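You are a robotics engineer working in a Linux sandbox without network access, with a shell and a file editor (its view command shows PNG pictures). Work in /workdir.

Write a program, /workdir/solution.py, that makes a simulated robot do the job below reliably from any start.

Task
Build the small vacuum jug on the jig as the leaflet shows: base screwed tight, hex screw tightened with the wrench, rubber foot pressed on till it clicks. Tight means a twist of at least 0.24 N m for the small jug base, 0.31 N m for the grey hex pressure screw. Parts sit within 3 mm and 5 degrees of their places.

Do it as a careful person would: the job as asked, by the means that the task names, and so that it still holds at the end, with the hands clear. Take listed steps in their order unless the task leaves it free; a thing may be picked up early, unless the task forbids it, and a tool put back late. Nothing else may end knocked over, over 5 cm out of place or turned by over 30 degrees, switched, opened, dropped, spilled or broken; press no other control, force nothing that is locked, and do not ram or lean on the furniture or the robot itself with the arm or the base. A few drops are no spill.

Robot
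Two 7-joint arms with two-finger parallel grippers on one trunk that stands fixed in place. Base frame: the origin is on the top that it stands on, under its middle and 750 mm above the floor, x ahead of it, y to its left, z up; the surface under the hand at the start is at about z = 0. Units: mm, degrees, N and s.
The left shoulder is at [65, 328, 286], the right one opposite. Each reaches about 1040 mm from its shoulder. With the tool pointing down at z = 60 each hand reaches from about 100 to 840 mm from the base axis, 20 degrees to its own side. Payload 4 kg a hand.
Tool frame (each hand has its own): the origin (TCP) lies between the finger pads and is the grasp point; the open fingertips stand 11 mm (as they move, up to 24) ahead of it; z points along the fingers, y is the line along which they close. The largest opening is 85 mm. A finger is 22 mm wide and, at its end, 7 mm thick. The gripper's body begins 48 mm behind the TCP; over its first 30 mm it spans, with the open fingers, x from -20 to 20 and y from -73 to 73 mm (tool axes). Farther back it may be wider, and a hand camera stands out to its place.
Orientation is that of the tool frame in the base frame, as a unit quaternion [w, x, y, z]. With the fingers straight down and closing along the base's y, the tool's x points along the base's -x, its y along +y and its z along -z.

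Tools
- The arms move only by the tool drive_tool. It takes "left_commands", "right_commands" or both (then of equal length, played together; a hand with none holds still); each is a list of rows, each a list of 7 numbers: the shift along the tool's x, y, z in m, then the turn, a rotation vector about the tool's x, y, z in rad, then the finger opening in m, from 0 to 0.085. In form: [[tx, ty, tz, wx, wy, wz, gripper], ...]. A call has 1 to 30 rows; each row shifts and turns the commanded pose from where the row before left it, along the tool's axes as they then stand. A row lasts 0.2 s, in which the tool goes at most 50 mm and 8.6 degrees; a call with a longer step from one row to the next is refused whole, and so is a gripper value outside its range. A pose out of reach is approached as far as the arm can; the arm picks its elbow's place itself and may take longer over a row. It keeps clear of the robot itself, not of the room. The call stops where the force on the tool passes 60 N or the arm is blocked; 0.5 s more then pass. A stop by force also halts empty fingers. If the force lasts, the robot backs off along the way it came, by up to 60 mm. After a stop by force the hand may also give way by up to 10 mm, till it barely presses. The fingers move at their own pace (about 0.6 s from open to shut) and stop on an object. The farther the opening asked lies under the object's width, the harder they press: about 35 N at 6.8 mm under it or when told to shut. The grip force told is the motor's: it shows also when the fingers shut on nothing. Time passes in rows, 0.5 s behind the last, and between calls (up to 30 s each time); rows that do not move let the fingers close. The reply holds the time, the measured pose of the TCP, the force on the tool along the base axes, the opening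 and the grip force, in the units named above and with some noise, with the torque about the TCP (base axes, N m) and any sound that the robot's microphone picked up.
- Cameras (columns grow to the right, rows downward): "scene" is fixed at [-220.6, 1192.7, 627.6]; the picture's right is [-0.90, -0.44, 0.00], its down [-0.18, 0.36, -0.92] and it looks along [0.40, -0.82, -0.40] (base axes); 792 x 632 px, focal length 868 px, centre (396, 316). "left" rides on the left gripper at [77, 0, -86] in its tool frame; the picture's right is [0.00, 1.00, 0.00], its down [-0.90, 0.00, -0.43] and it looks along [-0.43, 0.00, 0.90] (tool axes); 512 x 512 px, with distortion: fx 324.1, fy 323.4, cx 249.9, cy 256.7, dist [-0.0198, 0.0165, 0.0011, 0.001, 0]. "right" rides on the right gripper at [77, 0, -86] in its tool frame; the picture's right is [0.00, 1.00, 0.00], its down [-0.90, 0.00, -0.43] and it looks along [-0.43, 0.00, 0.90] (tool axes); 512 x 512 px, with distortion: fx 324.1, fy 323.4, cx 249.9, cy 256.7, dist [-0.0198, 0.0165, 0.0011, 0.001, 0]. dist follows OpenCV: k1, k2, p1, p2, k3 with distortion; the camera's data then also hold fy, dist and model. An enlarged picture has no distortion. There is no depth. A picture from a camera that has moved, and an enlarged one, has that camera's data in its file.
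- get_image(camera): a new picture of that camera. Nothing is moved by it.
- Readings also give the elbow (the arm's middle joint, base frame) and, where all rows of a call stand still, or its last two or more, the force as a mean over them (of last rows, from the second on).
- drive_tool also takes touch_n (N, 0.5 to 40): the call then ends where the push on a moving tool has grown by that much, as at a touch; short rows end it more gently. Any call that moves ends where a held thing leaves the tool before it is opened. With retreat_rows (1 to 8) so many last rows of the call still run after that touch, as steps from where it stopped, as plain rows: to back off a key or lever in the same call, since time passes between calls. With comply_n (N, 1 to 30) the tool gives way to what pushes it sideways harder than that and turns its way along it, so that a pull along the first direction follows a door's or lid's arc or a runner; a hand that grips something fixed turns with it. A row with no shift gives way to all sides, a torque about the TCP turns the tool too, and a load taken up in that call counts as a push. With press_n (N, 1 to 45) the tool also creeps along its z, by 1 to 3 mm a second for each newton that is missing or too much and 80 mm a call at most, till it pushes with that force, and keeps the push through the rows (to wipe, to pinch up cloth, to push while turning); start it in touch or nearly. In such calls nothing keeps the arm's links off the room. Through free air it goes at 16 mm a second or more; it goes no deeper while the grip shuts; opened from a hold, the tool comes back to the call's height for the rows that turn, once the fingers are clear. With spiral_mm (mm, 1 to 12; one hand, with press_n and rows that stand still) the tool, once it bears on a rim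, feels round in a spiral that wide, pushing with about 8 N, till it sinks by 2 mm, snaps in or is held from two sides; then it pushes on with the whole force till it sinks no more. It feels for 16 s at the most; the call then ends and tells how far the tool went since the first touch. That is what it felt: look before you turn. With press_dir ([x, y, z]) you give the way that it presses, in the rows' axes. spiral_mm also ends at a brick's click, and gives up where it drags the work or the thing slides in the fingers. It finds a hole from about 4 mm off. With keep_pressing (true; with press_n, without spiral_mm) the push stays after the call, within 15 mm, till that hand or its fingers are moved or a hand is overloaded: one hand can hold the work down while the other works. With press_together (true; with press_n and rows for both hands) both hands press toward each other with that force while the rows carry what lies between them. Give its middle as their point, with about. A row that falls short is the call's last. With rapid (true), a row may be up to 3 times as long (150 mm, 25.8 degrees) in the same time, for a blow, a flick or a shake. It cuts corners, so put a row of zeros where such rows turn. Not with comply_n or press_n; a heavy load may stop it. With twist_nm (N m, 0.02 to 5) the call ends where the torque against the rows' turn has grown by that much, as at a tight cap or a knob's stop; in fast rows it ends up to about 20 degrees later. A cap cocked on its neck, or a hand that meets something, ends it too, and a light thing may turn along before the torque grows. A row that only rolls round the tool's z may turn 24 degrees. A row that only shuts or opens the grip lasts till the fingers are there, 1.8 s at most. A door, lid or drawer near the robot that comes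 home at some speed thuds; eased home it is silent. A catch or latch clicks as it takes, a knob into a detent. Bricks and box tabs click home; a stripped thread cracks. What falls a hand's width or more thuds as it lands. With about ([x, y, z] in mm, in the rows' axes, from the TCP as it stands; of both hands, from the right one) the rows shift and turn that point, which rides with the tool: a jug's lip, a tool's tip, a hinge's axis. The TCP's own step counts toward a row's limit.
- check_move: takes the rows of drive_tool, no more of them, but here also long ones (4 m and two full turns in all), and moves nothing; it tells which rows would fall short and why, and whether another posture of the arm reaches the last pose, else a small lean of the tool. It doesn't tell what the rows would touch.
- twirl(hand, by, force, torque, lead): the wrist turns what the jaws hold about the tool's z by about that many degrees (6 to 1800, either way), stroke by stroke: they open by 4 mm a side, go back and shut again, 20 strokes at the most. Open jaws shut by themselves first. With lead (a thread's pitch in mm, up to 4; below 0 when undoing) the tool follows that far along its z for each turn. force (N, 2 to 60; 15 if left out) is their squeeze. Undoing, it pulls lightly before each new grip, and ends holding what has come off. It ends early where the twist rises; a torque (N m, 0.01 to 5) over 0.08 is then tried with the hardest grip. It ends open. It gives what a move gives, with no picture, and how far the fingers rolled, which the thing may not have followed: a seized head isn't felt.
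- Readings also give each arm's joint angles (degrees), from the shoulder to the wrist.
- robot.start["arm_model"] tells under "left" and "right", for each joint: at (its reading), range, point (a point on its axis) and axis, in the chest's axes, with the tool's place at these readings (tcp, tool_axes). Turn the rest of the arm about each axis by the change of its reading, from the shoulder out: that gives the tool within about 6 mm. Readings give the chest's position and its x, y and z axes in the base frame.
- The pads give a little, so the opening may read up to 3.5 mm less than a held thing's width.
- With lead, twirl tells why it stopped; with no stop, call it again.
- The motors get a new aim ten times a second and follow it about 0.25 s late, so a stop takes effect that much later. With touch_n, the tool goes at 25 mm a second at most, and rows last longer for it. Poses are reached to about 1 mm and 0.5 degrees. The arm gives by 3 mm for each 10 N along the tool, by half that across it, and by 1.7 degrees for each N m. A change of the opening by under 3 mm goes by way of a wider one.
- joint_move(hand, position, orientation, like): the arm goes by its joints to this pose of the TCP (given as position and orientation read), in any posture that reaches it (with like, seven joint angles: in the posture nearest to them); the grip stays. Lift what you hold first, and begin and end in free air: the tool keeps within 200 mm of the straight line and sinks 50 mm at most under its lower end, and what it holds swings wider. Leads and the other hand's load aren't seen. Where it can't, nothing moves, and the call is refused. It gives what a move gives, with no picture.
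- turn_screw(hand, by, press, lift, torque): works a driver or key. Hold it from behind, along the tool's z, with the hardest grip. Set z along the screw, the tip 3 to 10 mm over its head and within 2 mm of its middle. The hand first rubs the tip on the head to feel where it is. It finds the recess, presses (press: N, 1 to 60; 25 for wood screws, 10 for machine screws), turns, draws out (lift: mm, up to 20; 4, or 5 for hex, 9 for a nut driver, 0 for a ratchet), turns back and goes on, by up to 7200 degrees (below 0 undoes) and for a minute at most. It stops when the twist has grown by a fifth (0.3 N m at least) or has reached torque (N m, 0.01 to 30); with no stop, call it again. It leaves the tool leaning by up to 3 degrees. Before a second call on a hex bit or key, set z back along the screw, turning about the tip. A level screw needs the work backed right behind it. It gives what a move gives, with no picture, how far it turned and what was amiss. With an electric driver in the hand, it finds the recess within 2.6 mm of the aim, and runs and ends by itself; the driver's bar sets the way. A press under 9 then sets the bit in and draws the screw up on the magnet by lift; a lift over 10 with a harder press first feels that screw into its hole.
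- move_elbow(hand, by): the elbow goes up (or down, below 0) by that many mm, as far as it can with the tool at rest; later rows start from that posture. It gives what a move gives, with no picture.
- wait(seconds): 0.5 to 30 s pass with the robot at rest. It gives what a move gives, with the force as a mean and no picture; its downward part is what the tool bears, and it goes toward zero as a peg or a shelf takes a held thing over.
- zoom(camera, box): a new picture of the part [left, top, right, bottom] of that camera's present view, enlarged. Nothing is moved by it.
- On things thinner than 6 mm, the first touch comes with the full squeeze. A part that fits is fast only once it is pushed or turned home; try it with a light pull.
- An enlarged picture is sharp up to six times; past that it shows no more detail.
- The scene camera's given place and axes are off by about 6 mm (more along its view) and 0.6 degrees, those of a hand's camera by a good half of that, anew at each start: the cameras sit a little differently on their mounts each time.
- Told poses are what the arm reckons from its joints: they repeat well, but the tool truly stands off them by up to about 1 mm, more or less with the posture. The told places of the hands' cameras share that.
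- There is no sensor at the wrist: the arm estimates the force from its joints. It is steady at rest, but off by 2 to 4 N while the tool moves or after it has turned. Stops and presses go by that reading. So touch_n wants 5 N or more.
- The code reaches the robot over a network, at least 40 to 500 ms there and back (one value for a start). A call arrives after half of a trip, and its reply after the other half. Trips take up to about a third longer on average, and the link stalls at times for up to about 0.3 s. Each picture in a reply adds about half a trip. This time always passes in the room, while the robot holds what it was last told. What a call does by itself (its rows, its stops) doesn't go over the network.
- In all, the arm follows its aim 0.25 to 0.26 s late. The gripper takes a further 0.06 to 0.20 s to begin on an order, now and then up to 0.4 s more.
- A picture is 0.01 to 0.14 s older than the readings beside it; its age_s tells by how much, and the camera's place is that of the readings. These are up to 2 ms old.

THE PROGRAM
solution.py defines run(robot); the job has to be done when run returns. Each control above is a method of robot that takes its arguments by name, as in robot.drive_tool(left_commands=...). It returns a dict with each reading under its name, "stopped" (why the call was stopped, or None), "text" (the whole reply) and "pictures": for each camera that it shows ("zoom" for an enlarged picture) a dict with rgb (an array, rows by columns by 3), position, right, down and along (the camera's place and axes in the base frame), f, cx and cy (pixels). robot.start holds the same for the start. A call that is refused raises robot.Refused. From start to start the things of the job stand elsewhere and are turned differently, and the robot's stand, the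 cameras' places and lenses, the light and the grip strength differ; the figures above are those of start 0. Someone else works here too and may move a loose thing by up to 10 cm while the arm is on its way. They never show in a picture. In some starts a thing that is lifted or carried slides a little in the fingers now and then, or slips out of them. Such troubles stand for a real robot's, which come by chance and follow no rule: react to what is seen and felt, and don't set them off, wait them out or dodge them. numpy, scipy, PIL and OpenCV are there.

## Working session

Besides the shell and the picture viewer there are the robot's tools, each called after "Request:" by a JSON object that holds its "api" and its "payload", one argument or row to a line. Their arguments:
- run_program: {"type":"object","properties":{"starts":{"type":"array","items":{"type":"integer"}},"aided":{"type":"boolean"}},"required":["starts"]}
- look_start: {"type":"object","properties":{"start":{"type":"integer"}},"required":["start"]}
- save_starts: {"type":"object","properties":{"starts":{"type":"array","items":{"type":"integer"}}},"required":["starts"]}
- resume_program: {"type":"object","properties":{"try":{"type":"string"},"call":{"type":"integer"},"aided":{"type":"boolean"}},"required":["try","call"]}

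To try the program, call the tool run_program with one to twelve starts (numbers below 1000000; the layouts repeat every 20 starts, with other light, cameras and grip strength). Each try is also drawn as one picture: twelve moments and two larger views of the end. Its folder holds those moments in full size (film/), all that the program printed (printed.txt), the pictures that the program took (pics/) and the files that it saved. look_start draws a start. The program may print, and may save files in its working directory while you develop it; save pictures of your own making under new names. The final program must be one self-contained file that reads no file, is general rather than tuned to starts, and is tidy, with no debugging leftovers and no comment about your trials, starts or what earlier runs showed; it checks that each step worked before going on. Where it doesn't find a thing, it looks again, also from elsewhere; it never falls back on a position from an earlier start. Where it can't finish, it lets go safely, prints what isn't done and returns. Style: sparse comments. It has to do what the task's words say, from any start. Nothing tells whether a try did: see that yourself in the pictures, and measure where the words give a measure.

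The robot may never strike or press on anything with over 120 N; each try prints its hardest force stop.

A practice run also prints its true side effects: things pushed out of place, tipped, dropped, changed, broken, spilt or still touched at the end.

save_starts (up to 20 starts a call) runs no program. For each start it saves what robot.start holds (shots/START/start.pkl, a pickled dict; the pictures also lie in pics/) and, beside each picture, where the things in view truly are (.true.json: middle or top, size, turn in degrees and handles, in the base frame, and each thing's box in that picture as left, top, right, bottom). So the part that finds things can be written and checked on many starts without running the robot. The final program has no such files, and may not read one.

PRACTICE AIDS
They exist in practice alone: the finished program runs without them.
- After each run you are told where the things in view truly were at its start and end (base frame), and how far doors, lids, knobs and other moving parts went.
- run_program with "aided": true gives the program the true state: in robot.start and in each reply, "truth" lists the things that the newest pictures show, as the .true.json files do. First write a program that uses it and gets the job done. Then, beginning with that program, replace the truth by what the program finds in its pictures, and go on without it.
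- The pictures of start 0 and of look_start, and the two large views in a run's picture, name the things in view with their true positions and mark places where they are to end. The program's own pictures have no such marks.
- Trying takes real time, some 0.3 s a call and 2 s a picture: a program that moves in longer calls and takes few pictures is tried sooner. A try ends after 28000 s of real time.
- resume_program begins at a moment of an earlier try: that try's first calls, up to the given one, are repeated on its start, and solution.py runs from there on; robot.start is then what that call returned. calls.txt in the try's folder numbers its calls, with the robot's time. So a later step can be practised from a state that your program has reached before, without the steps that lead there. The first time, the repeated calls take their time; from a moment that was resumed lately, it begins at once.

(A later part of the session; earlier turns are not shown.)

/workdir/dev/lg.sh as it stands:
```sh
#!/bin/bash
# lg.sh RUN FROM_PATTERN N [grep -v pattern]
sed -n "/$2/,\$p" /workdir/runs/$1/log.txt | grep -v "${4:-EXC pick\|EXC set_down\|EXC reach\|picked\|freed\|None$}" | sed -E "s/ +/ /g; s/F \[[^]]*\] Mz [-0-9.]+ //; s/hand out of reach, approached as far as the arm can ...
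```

Request:
{"api": "run_program", "payload": {
  "starts": [202,204,206,207,208,212,213,214,215,216,219,220],
  "aided": true
}}

```text
start 202: the program ran to its end; ended at 834 s after 467 calls; force stops 0; side effects: sj wrench is still touched; picture: runs/033_start202/film.png
truly, at the start (base frame, mm): small jug shell middle [235.0, 137.0, 53.0], turned 23.0 degrees; small seal ring middle [385.0, 386.0, 37.0], turned -90.0 degrees; small glass liner middle [273.0, 329.0, 66.0], turned 13.0 degrees; red rubber cushion middle [487.0, 422.0, 7.0], turned -5.0 degrees; small jug base middle [307.0, -104.0, 38.0], turned -171.0 degrees; grey hex pressure screw middle [393.0, -67.0, 11.0], turned 4.0 degrees; grey rubber foot middle [142.0, -252.0, 11.0], turned -100.0 degrees; leaflet middle [563.0, 112.0, 133.0], turned -96.0 degrees; bench socket wrench middle [407.0, -263.0, 36.0], turned -70.0 degrees; box of cushions middle [655.0, 510.0, 30.0], turned -85.0 degrees
truly, at the end (base frame, mm): small jug shell middle [324.0, 52.0, 63.0], turned -91.0 degrees; small seal ring middle [325.0, 40.0, 26.0], turned -152.0 degrees; small glass liner middle [325.0, 40.0, 95.0], turned -10.0 degrees; red rubber cushion middle [325.0, 40.0, 159.0], turned -70.0 degrees; small jug base middle [324.0, 40.0, 144.0], turned -172.0 degrees; grey hex pressure screw middle [324.0, 40.0, 178.0], turned -84.0 degrees; grey rubber foot middle [142.0, -252.0, 11.0], turned -100.0 degrees; bench socket wrench middle [336.0, -489.0, 363.0], turned -30.0 degrees
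Trying again: a part slipped out of the fingers.
Trying again: the screw is tight before it is home.
Trying again: the screw is tight before it is home.
Trying again: the screw is tight before it is home.
Trying again: the screw is tight before it is home.
Stopped: the screw is tight before it is home. Not done: screw checked, foot on the base, foot pressed home, wrench put back.
elbow 489 cpu 40 ['slide wrench [-1 -2 45  0]'] b11 b12 b38 b95 s4 w0 w23 w7 w13 w126 w124

start 204: the program ran to its end; ended at 1021 s after 459 calls; force stops 0; side effects: none; picture: runs/033_start204/film.png
truly, at the start (base frame, mm): small jug shell middle [69.0, 197.0, 53.0], turned 111.0 degrees; small seal ring middle [335.0, 336.0, 37.0], turned -90.0 degrees; small glass liner middle [366.0, -168.0, 66.0], turned -135.0 degrees; red rubber cushion middle [338.0, 151.0, 7.0], turned -83.0 degrees; small jug base middle [128.0, 2.0, 38.0], turned 41.0 degrees; grey rubber foot middle [332.0, -464.0, 11.0], turned -140.0 degrees; leaflet middle [569.0, -10.0, 133.0], turned -90.0 degrees; bench socket wrench middle [241.0, -231.0, 36.0], turned -83.0 degrees; box of rubber feet middle [595.0, -470.0, 35.0], turned -94.0 degrees
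truly, at the end (base frame, mm): small jug shell middle [274.0, 2.0, 63.0], turned -92.0 degrees; small glass liner middle [274.0, -10.0, 95.0], turned -117.0 degrees; small jug base middle [274.0, -10.0, 144.0], turned 61.0 degrees; grey rubber foot middle [274.0, -10.0, 185.0], turned -59.0 degrees; bench socket wrench middle [242.0, -232.0, 36.0], turned -83.0 degrees; box of rubber feet middle [595.0, -470.0, 35.0], turned -94.0 degrees
The jug is built.
elbow 429 cpu 38 [] b1 b-1 b39 b81 s-13 w-1 w1 w2 w79 w92

start 206: the program ran to its end; ended at 1034 s after 446 calls; force stops 0; side effects: none; picture: runs/033_start206/film.png
truly, at the start (base frame, mm): small jug shell middle [382.0, 119.0, 53.0], turned 134.0 degrees; small seal ring middle [385.0, 286.0, 37.0], turned -90.0 degrees; small glass liner middle [139.0, 192.0, 66.0], turned 174.0 degrees; red rubber cushion middle [207.0, 82.0, 7.0], turned -155.0 degrees; small jug base middle [320.0, -310.0, 38.0], turned -109.0 degrees; grey hex pressure screw middle [318.0, -204.0, 11.0], turned -98.0 degrees; grey rubber foot middle [274.0, -429.0, 11.0], turned -151.0 degrees; leaflet middle [596.0, 43.0, 133.0], turned -95.0 degrees; bench socket wrench middle [442.0, -311.0, 36.0], turned -108.0 degrees; box of rubber feet middle [645.0, -520.0, 35.0], turned -94.0 degrees
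truly, at the end (base frame, mm): small jug shell middle [325.0, -48.0, 63.0], turned -92.0 degrees; small seal ring middle [324.0, -60.0, 26.0], turned -135.0 degrees; small jug base middle [324.0, -60.0, 144.0], turned -71.0 degrees; grey rubber foot middle [324.0, -60.0, 185.0], turned -112.0 degrees; bench socket wrench middle [443.0, -310.0, 36.0], turned -108.0 degrees
The jug is built.
elbow 476 cpu 39 [] b17 b17 b42 b73 s2 w13 w-8 w0 w19 w93 w56

start 207: the program ran to its end; ended at 836 s after 434 calls; force stops 0; side effects: none; picture: runs/033_start207/film.png
truly, at the start (base frame, mm): small jug shell middle [343.0, 201.0, 53.0], turned 121.0 degrees; small seal ring middle [385.0, 386.0, 37.0], turned -90.0 degrees; small glass liner middle [444.0, 71.0, 66.0], turned 47.0 degrees; red rubber cushion middle [196.0, 150.0, 7.0], turned -81.0 degrees; small jug base middle [234.0, -144.0, 38.0], turned -139.0 degrees; grey hex pressure screw middle [243.0, -4.0, 11.0], turned -93.0 degrees; grey rubber foot middle [242.0, -286.0, 11.0], turned -64.0 degrees; bench socket wrench middle [408.0, -245.0, 36.0], turned -79.0 degrees; box of rubber feet middle [645.0, -420.0, 35.0], turned -94.0 degrees; leaflet middle [615.0, 47.0, 133.0], turned -90.0 degrees
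truly, at the end (base frame, mm): small jug shell middle [325.0, 51.0, 63.0], turned -92.0 degrees; small seal ring middle [324.0, 40.0, 26.0], turned -152.0 degrees; small glass liner middle [324.0, 39.0, 95.0], turned 23.0 degrees; red rubber cushion middle [325.0, 40.0, 159.0], turned -108.0 degrees; small jug base middle [324.0, 40.0, 144.0], turned -121.0 degrees; grey hex pressure screw middle [324.0, 40.0, 178.0], turned -66.0 degrees; grey rubber foot middle [324.0, 39.0, 185.0], turned -44.0 degrees; bench socket wrench middle [409.0, -242.0, 36.0], turned -79.0 degrees
The jug is built.
elbow 478 cpu 38 [] b1 b3 b52 b100 s-6 w1 w12 w2 w39 w50

start 208: the program ran to its end; ended at 1044 s after 512 calls; force stops 0; side effects: none; picture: runs/033_start208/film.png
truly, at the start (base frame, mm): small jug shell middle [495.0, 329.0, 53.0], turned -63.0 degrees; small seal ring middle [385.0, 286.0, 37.0], turned -90.0 degrees; small glass liner middle [122.0, 234.0, 66.0], turned 30.0 degrees; red rubber cushion middle [293.0, 106.0, 7.0], turned -144.0 degrees; small jug base middle [432.0, -67.0, 38.0], turned 121.0 degrees; grey hex pressure screw middle [291.0, -339.0, 11.0], turned -25.0 degrees; grey rubber foot middle [299.0, -487.0, 11.0], turned 104.0 degrees; bench socket wrench middle [446.0, -321.0, 36.0], turned -96.0 degrees; leaflet middle [594.0, 1.0, 133.0], turned -90.0 degrees; box of rubber feet middle [645.0, -520.0, 35.0], turned -94.0 degrees
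truly, at the end (base frame, mm): small jug shell middle [325.0, -48.0, 63.0], turned -92.0 degrees; small seal ring middle [325.0, -60.0, 26.0], turned -136.0 degrees; red rubber cushion middle [325.0, -59.0, 159.0], turned -174.0 degrees; small jug base middle [324.0, -60.0, 144.0], turned 137.0 degrees; grey rubber foot middle [324.0, -60.0, 185.0], turned -175.0 degrees; bench socket wrench middle [448.0, -318.0, 36.0], turned -96.0 degrees
The jug is built.
elbow 462 cpu 39 [] b0 b1 b3 b-3 b61 b66 s6 w-3 w4 w5 w23 w88 w67

start 212: the program ran to its end; ended at 893 s after 481 calls; force stops 0; side effects: none; picture: runs/033_start212/film.png
truly, at the start (base frame, mm): small seal ring middle [385.0, 286.0, 37.0], turned -90.0 degrees; small glass liner middle [259.0, 386.0, 66.0], turned -67.0 degrees; red rubber cushion middle [375.0, 71.0, 7.0], turned -90.0 degrees; small jug base middle [208.0, -164.0, 38.0], turned 158.0 degrees; grey hex pressure screw middle [431.0, -87.0, 11.0], turned -21.0 degrees; grey rubber foot middle [185.0, -360.0, 11.0], turned 117.0 degrees; bench socket wrench middle [401.0, -297.0, 36.0], turned -69.0 degrees; leaflet middle [595.0, -34.0, 133.0], turned -90.0 degrees; box of cushions middle [655.0, 410.0, 30.0], turned -85.0 degrees
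truly, at the end (base frame, mm): small jug shell middle [324.0, -48.0, 63.0], turned -92.0 degrees; small seal ring middle [325.0, -59.0, 26.0], turned -130.0 degrees; small glass liner middle [325.0, -60.0, 95.0], turned -92.0 degrees; red rubber cushion middle [324.0, -60.0, 159.0], turned -118.0 degrees; small jug base middle [324.0, -60.0, 144.0], turned 176.0 degrees; grey hex pressure screw middle [324.0, -60.0, 178.0], turned -109.0 degrees; grey rubber foot middle [324.0, -60.0, 185.0], turned 97.0 degrees; bench socket wrench middle [401.0, -298.0, 36.0], turned -69.0 degrees
The jug is built.
elbow 492 cpu 40 [] b9 b0 b4 b75 b73 s0 w2 w9 w8 w93 w87

start 213: the program ran to its end; ended at 1013 s after 448 calls; force stops 0; side effects: none; picture: runs/033_start213/film.png
truly, at the start (base frame, mm): small jug shell middle [284.0, 225.0, 53.0], turned -130.0 degrees; small seal ring middle [385.0, 386.0, 37.0], turned -90.0 degrees; small glass liner middle [490.0, 288.0, 66.0], turned 18.0 degrees; red rubber cushion middle [186.0, 83.0, 7.0], turned -58.0 degrees; small jug base middle [177.0, -37.0, 38.0], turned 84.0 degrees; grey hex pressure screw middle [364.0, -260.0, 11.0], turned 87.0 degrees; grey rubber foot middle [161.0, -336.0, 11.0], turned 120.0 degrees; bench socket wrench middle [412.0, -114.0, 36.0], turned -111.0 degrees; leaflet middle [597.0, -12.0, 133.0], turned -86.0 degrees; box of rubber feet middle [645.0, -420.0, 35.0], turned -94.0 degrees
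truly, at the end (base frame, mm): small jug shell middle [324.0, 52.0, 63.0], turned -92.0 degrees; small seal ring middle [324.0, 40.0, 26.0], turned -154.0 degrees; small glass liner middle [325.0, 40.0, 95.0], turned -27.0 degrees; red rubber cushion middle [324.0, 40.0, 159.0], turned -47.0 degrees; small jug base middle [324.0, 40.0, 144.0], turned 102.0 degrees; grey rubber foot middle [324.0, 40.0, 185.0], turned 79.0 degrees
The jug is built.
elbow 501 cpu 36 [] b11 b1 b60 b109 s-9 w-1 w3 w-2 w26 w66 w59

start 214: the program ran to its end; ended at 876 s after 463 calls; force stops 0; side effects: none; picture: runs/033_start214/film.png
truly, at the start (base frame, mm): small jug shell middle [387.0, 94.0, 53.0], turned 65.0 degrees; small seal ring middle [335.0, 436.0, 37.0], turned -90.0 degrees; small glass liner middle [186.0, 308.0, 66.0], turned -149.0 degrees; red rubber cushion middle [174.0, 221.0, 7.0], turned 152.0 degrees; small jug base middle [223.0, -162.0, 38.0], turned -162.0 degrees; grey hex pressure screw middle [146.0, -206.0, 11.0], turned 97.0 degrees; grey rubber foot middle [287.0, -323.0, 11.0], turned 99.0 degrees; leaflet middle [555.0, 110.0, 133.0], turned -91.0 degrees; bench socket wrench middle [341.0, -89.0, 36.0], turned -107.0 degrees; box of rubber feet middle [595.0, -370.0, 35.0], turned -94.0 degrees
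truly, at the end (base frame, mm): small jug shell middle [275.0, 102.0, 63.0], turned -92.0 degrees; small seal ring middle [275.0, 90.0, 26.0], turned -153.0 degrees; small jug base middle [274.0, 90.0, 144.0], turned -136.0 degrees; grey rubber foot middle [274.0, 90.0, 185.0], turned 98.0 degrees
The jug is built.
elbow 502 cpu 39 ['slide base [0 0 3 1]', 'slide screw [ 0  0  3 -1]', 'slide wrench [0 0 3 0]'] b8 b1 b49 b88 s-6 w4 w0 w6 w64 w87

start 215: the program ran to its end; ended at 970 s after 505 calls; force stops 0; side effects: none; picture: runs/033_start215/film.png
truly, at the start (base frame, mm): small jug shell middle [414.0, 43.0, 53.0], turned -129.0 degrees; small seal ring middle [385.0, 286.0, 37.0], turned -90.0 degrees; small glass liner middle [136.0, 218.0, 66.0], turned 100.0 degrees; red rubber cushion middle [507.0, 209.0, 7.0], turned -171.0 degrees; small jug base middle [193.0, -364.0, 38.0], turned -25.0 degrees; grey hex pressure screw middle [289.0, -178.0, 11.0], turned -13.0 degrees; grey rubber foot middle [225.0, -267.0, 11.0], turned -9.0 degrees; leaflet middle [619.0, -60.0, 133.0], turned -90.0 degrees; bench socket wrench middle [470.0, -186.0, 36.0], turned -85.0 degrees; box of rubber feet middle [645.0, -520.0, 35.0], turned -94.0 degrees
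truly, at the end (base frame, mm): small jug shell middle [324.0, -49.0, 63.0], turned -92.0 degrees; small seal ring middle [325.0, -60.0, 26.0], turned -124.0 degrees; red rubber cushion middle [325.0, -60.0, 159.0], turned 138.0 degrees; small jug base middle [324.0, -60.0, 144.0], turned -48.0 degrees; grey rubber foot middle [324.0, -60.0, 185.0], turned 11.0 degrees
The jug is built.
elbow 484 cpu 39 [] b7 b2 b40 b87 s-8 w0 w-2 w9 w27 w40 w91

start 216: the program ran to its end; ended at 1079 s after 536 calls; force stops 0; side effects: none; picture: runs/033_start216/film.png
truly, at the start (base frame, mm): small jug shell middle [266.0, 101.0, 53.0], turned -39.0 degrees; small seal ring middle [385.0, 286.0, 37.0], turned -90.0 degrees; small glass liner middle [236.0, 269.0, 66.0], turned -144.0 degrees; red rubber cushion middle [431.0, 88.0, 7.0], turned -49.0 degrees; small jug base middle [158.0, -235.0, 38.0], turned -96.0 degrees; grey hex pressure screw middle [450.0, -46.0, 11.0], turned 115.0 degrees; grey rubber foot middle [414.0, -219.0, 11.0], turned 69.0 degrees; leaflet middle [595.0, -55.0, 133.0], turned -92.0 degrees; bench socket wrench middle [299.0, -311.0, 36.0], turned -75.0 degrees
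truly, at the end (base frame, mm): small jug shell middle [324.0, -48.0, 63.0], turned -92.0 degrees; small seal ring middle [324.0, -60.0, 26.0], turned -126.0 degrees; small glass liner middle [325.0, -60.0, 95.0], turned -172.0 degrees; red rubber cushion middle [325.0, -60.0, 159.0], turned -89.0 degrees; small jug base middle [324.0, -60.0, 144.0], turned -78.0 degrees; grey hex pressure screw middle [324.0, -60.0, 178.0], turned 16.0 degrees; grey rubber foot middle [324.0, -60.0, 185.0], turned 114.0 degrees; bench socket wrench middle [300.0, -312.0, 36.0], turned -75.0 degrees
The jug is built.
elbow 475 cpu 43 ['slide wrench [1 1 6 0]', 'slide wrench [-1  0  5  0]', 'slide foot [ 0  0 -3  0]'] b11 b21 b59 b18 b44 s0 w2 w-10 w18 w27 w47 w38 w82

start 219: the program ran to its end; ended at 1186 s after 533 calls; force stops 0; side effects: none; picture: runs/033_start219/film.png
truly, at the start (base frame, mm): small jug shell middle [339.0, 152.0, 53.0], turned 105.0 degrees; small seal ring middle [335.0, 336.0, 37.0], turned -90.0 degrees; small glass liner middle [67.0, 201.0, 66.0], turned -100.0 degrees; red rubber cushion middle [249.0, 407.0, 7.0], turned -111.0 degrees; small jug base middle [122.0, 76.0, 38.0], turned 174.0 degrees; grey hex pressure screw middle [368.0, -34.0, 11.0], turned 175.0 degrees; leaflet middle [559.0, -48.0, 133.0], turned -93.0 degrees; bench socket wrench middle [384.0, -253.0, 36.0], turned -98.0 degrees; box of cushions middle [605.0, 460.0, 30.0], turned -85.0 degrees
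truly, at the end (base frame, mm): small jug shell middle [274.0, 1.0, 63.0], turned -92.0 degrees; small seal ring middle [274.0, -10.0, 26.0], turned -155.0 degrees; red rubber cushion middle [274.0, -11.0, 159.0], turned -139.0 degrees; small jug base middle [274.0, -10.0, 144.0], turned 153.0 degrees; grey hex pressure screw middle [274.0, -10.0, 178.0], turned 154.0 degrees; grey rubber foot middle [274.0, -10.0, 185.0], turned 135.0 degrees; bench socket wrench middle [386.0, -255.0, 36.0], turned -99.0 degrees; box of rubber feet middle [595.0, -470.0, 35.0], turned -94.0 degrees
Trying again: a part slipped out of the fingers.
The jug is built.
elbow 441 cpu 71 ['slide wrench [-27  88 176  95]', 'slide foot [1 0 3 1]', 'search wrench', 'via wrench 95>95', 'search wrench', 'via wrench 95>0'] b9 b-2 b42 b89 s8 w13 w7 w-3 w33 w72 w65

start 220: the program ran to its end; ended at 1108 s after 578 calls; force stops 0; side effects: none; picture: runs/033_start220/film.png
truly, at the start (base frame, mm): small jug shell middle [295.0, 240.0, 53.0], turned 17.0 degrees; small seal ring middle [385.0, 486.0, 37.0], turned -90.0 degrees; small glass liner middle [378.0, 275.0, 29.0], turned -174.0 degrees; red rubber cushion middle [485.0, 370.0, 7.0], turned 145.0 degrees; small jug base middle [294.0, -4.0, 38.0], turned -98.0 degrees; grey hex pressure screw middle [272.0, -88.0, 11.0], turned 160.0 degrees; grey rubber foot middle [398.0, -298.0, 11.0], turned -42.0 degrees; bench socket wrench middle [448.0, -107.0, 36.0], turned -91.0 degrees; leaflet middle [593.0, 79.0, 133.0], turned -89.0 degrees
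truly, at the end (base frame, mm): small jug shell middle [318.0, 150.0, 63.0], turned -61.0 degrees; small seal ring middle [324.0, 140.0, 26.0], turned 77.0 degrees; small glass liner middle [324.0, 140.0, 95.0], turned 11.0 degrees; red rubber cushion middle [325.0, 140.0, 159.0], turned -41.0 degrees; small jug base middle [324.0, 140.0, 144.0], turned 148.0 degrees; grey rubber foot middle [324.0, 140.0, 185.0], turned 16.0 degrees
The jug is built.
elbow 479 cpu 61 ['via liner 90>90', 'search liner', 'via liner 90>0', 'moved shell 5', 'moved shell 4', 'slide wrench [0 1 3 0]', 'slide wrench [ 0 -1  7  0]', 'slide foot [ 1  0 -3  0]'] b-3 b-2 b-2 b-10 b41 b60 s-8 w10 w-2 w13 w24 w36 w61 w58
```

```bash
cd /workdir; X='EXC pick\|EXC set_down\|EXC reach\|picked\|freed\| 340 \|EXC take\|wrench None\|r[1-5]: touch'; grep -B2 -A7 "SLIDE wrench" runs/033_start202/log.txt | sed -E "s/ +/ /g" | cut -c1-190; echo; dev/lg.sh 033_start220 'took shell' 300 "$X" | grep "shell\|Tshe\|base\|twist" | head -24| cut -c1-170
```

```text
[435 796s] took wrench op 35.9 [ 30 27 -38 87 17 71 83] Twre[324, 40, 237] y153 t0 z201
[435 796s] picked wrench op 35.9 gf 23.5 [ 30 27 -38 87 17 71 83]
[436 797s] SLIDE wrench [-0.5 -2.3 45.0 0.0] tool [325.0 39.2 274.9]
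[436 797s] EXC drive Lost('a part slipped out of the fingers') 
[436 797s] EXC set_down Lost('a part slipped out of the fingers') 
[439 800s] freed
[443 805s] ! ['r3: touch'] [325.6, 38.8, 238.0] F [0.2, -0.4, 0.3] Mz 0.03 op 36.3 
[444 806s] ! ['r3: touch'] [325.6, 38.7, 238.0] F [-0.2, -1.1, -0.3] Mz 0.0 op 36.3 
[444 806s] top screw 191.7 Tscr[324, 40, 178] y-83 t0 z167
[444 806s] freed

[48 129s] took shell op 71 [ 8 14 -14 134 6 33 -14] Tshe[295, 240, 78] y17 t0 z25
[52 134s] inhand shell [324 139 153] y0 t0 [22, 26, 11, 10, 26, 10, 11, 8, 9, 5] used [ 2 0 -1 -0 7] Tshe[322, 127, 207] y82 t0 z153 z# 17
[57 149s] ! ['r16: touch'] [325, 138, 106] op 70 Tshe[322, 127, 63] y75 t1 z9
[57 149s] lowered shell True [-0 -1 -1] Tshe[322, 127, 63] y75 t1 z9
[62 153s] sight shell True 0.24 [326 139 10] y-15 t0 d [ 0 0 0 -15] Tshe[323, 129, 63] y75 t0 z10 z# 18
[184 407s] plan base 1 left pick [-55 409 75 -4 0] place [-35 327 187 -4 0] [325 139 112] y20 t0
[188 415s] sight base True 0.36 [295 -6 0] y0 t0 d [1 0 0 0] Tbas[294, -4, 38] y-98 t0 z0 z# 37
[191 422s] took base op 51 [ 27 37 -41 110 33 46 -26] Tbas[294, -4, 63] y-98 t0 z25
[194 425s] inhand base [278 177 197] y20 t0 [27, 35, 16, 9, 35, 35, 22, 11, 6] used [-0 -0 -1 -0 0] Tbas[276, 179, 235] y-77 t0 z197 z# 38
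[195 425s] sight shell True 0.23 [326 139 10] y-14 t0 d [ 0 -0 0 1] Tshe[323, 129, 63] y75 t0 z10 z# 39
[199 436s] lowered base True [ 0 -0 -1] Tbas[325, 141, 150] y-77 t0 z112
[203 440s] sight base True 0.44 [326 139 112] y20 t0 d [1 0 0 0] Tbas[326, 141, 150] y-77 t0 z112 z# 40
[206 448s] top base 111 Tbas[326, 141, 150] y-77 t0 z112
[220 475s] stroke base -0.04 [0.01, 0.03, 0.01, 0.08, 0.04, 0.05] Tbas[326, 140, 148] y43 t0 z110 
[234 505s] stroke base -0.02 [0.28, 0.26, 0.27, 0, 0.28, 0.29] Tbas[326, 140, 146] y163 t0 z108 
[247 535s] stroke base -0.02 [0.15, 0.12, 0.14, 0.13, 0.16, 0.19] Tbas[326, 140, 144] y-78 t0 z106 
[251 549s] ! ['r23: twist'] [326, 137, 180] op 51 
[273 571s] MOVED shell [-3 -4 -2] Tshe[319, 150, 63] y-60 t0 z10 tool [327 137 183]
[277 577s] stroke base -0 [-0.31, -0.34, -0.36, -0, -0.24, -0.26] Tbas[325, 140, 144] y149 t0 z106 
[281 586s] ! ['r3: twist'] [326, 138, 181] op 52 
[291 600s] stroke base 0.42 [0.45, 0.45, 0.47, 0.05, 0.05, 0.02] Tbas[324, 140, 144] y147 t0 z106 
[295 607s] ! ['r3: twist'] [326, 138, 181] op 52 
[317 628s] MOVED shell [-3 -2 -2] Tshe[318, 150, 63] y-61 t0 z10 tool [326 139 182]
[321 635s] stroke base 0.61 [0.29, 0, 0, -0.32, -0, -0.32] Tbas[324, 140, 144] y148 t0 z106 
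```

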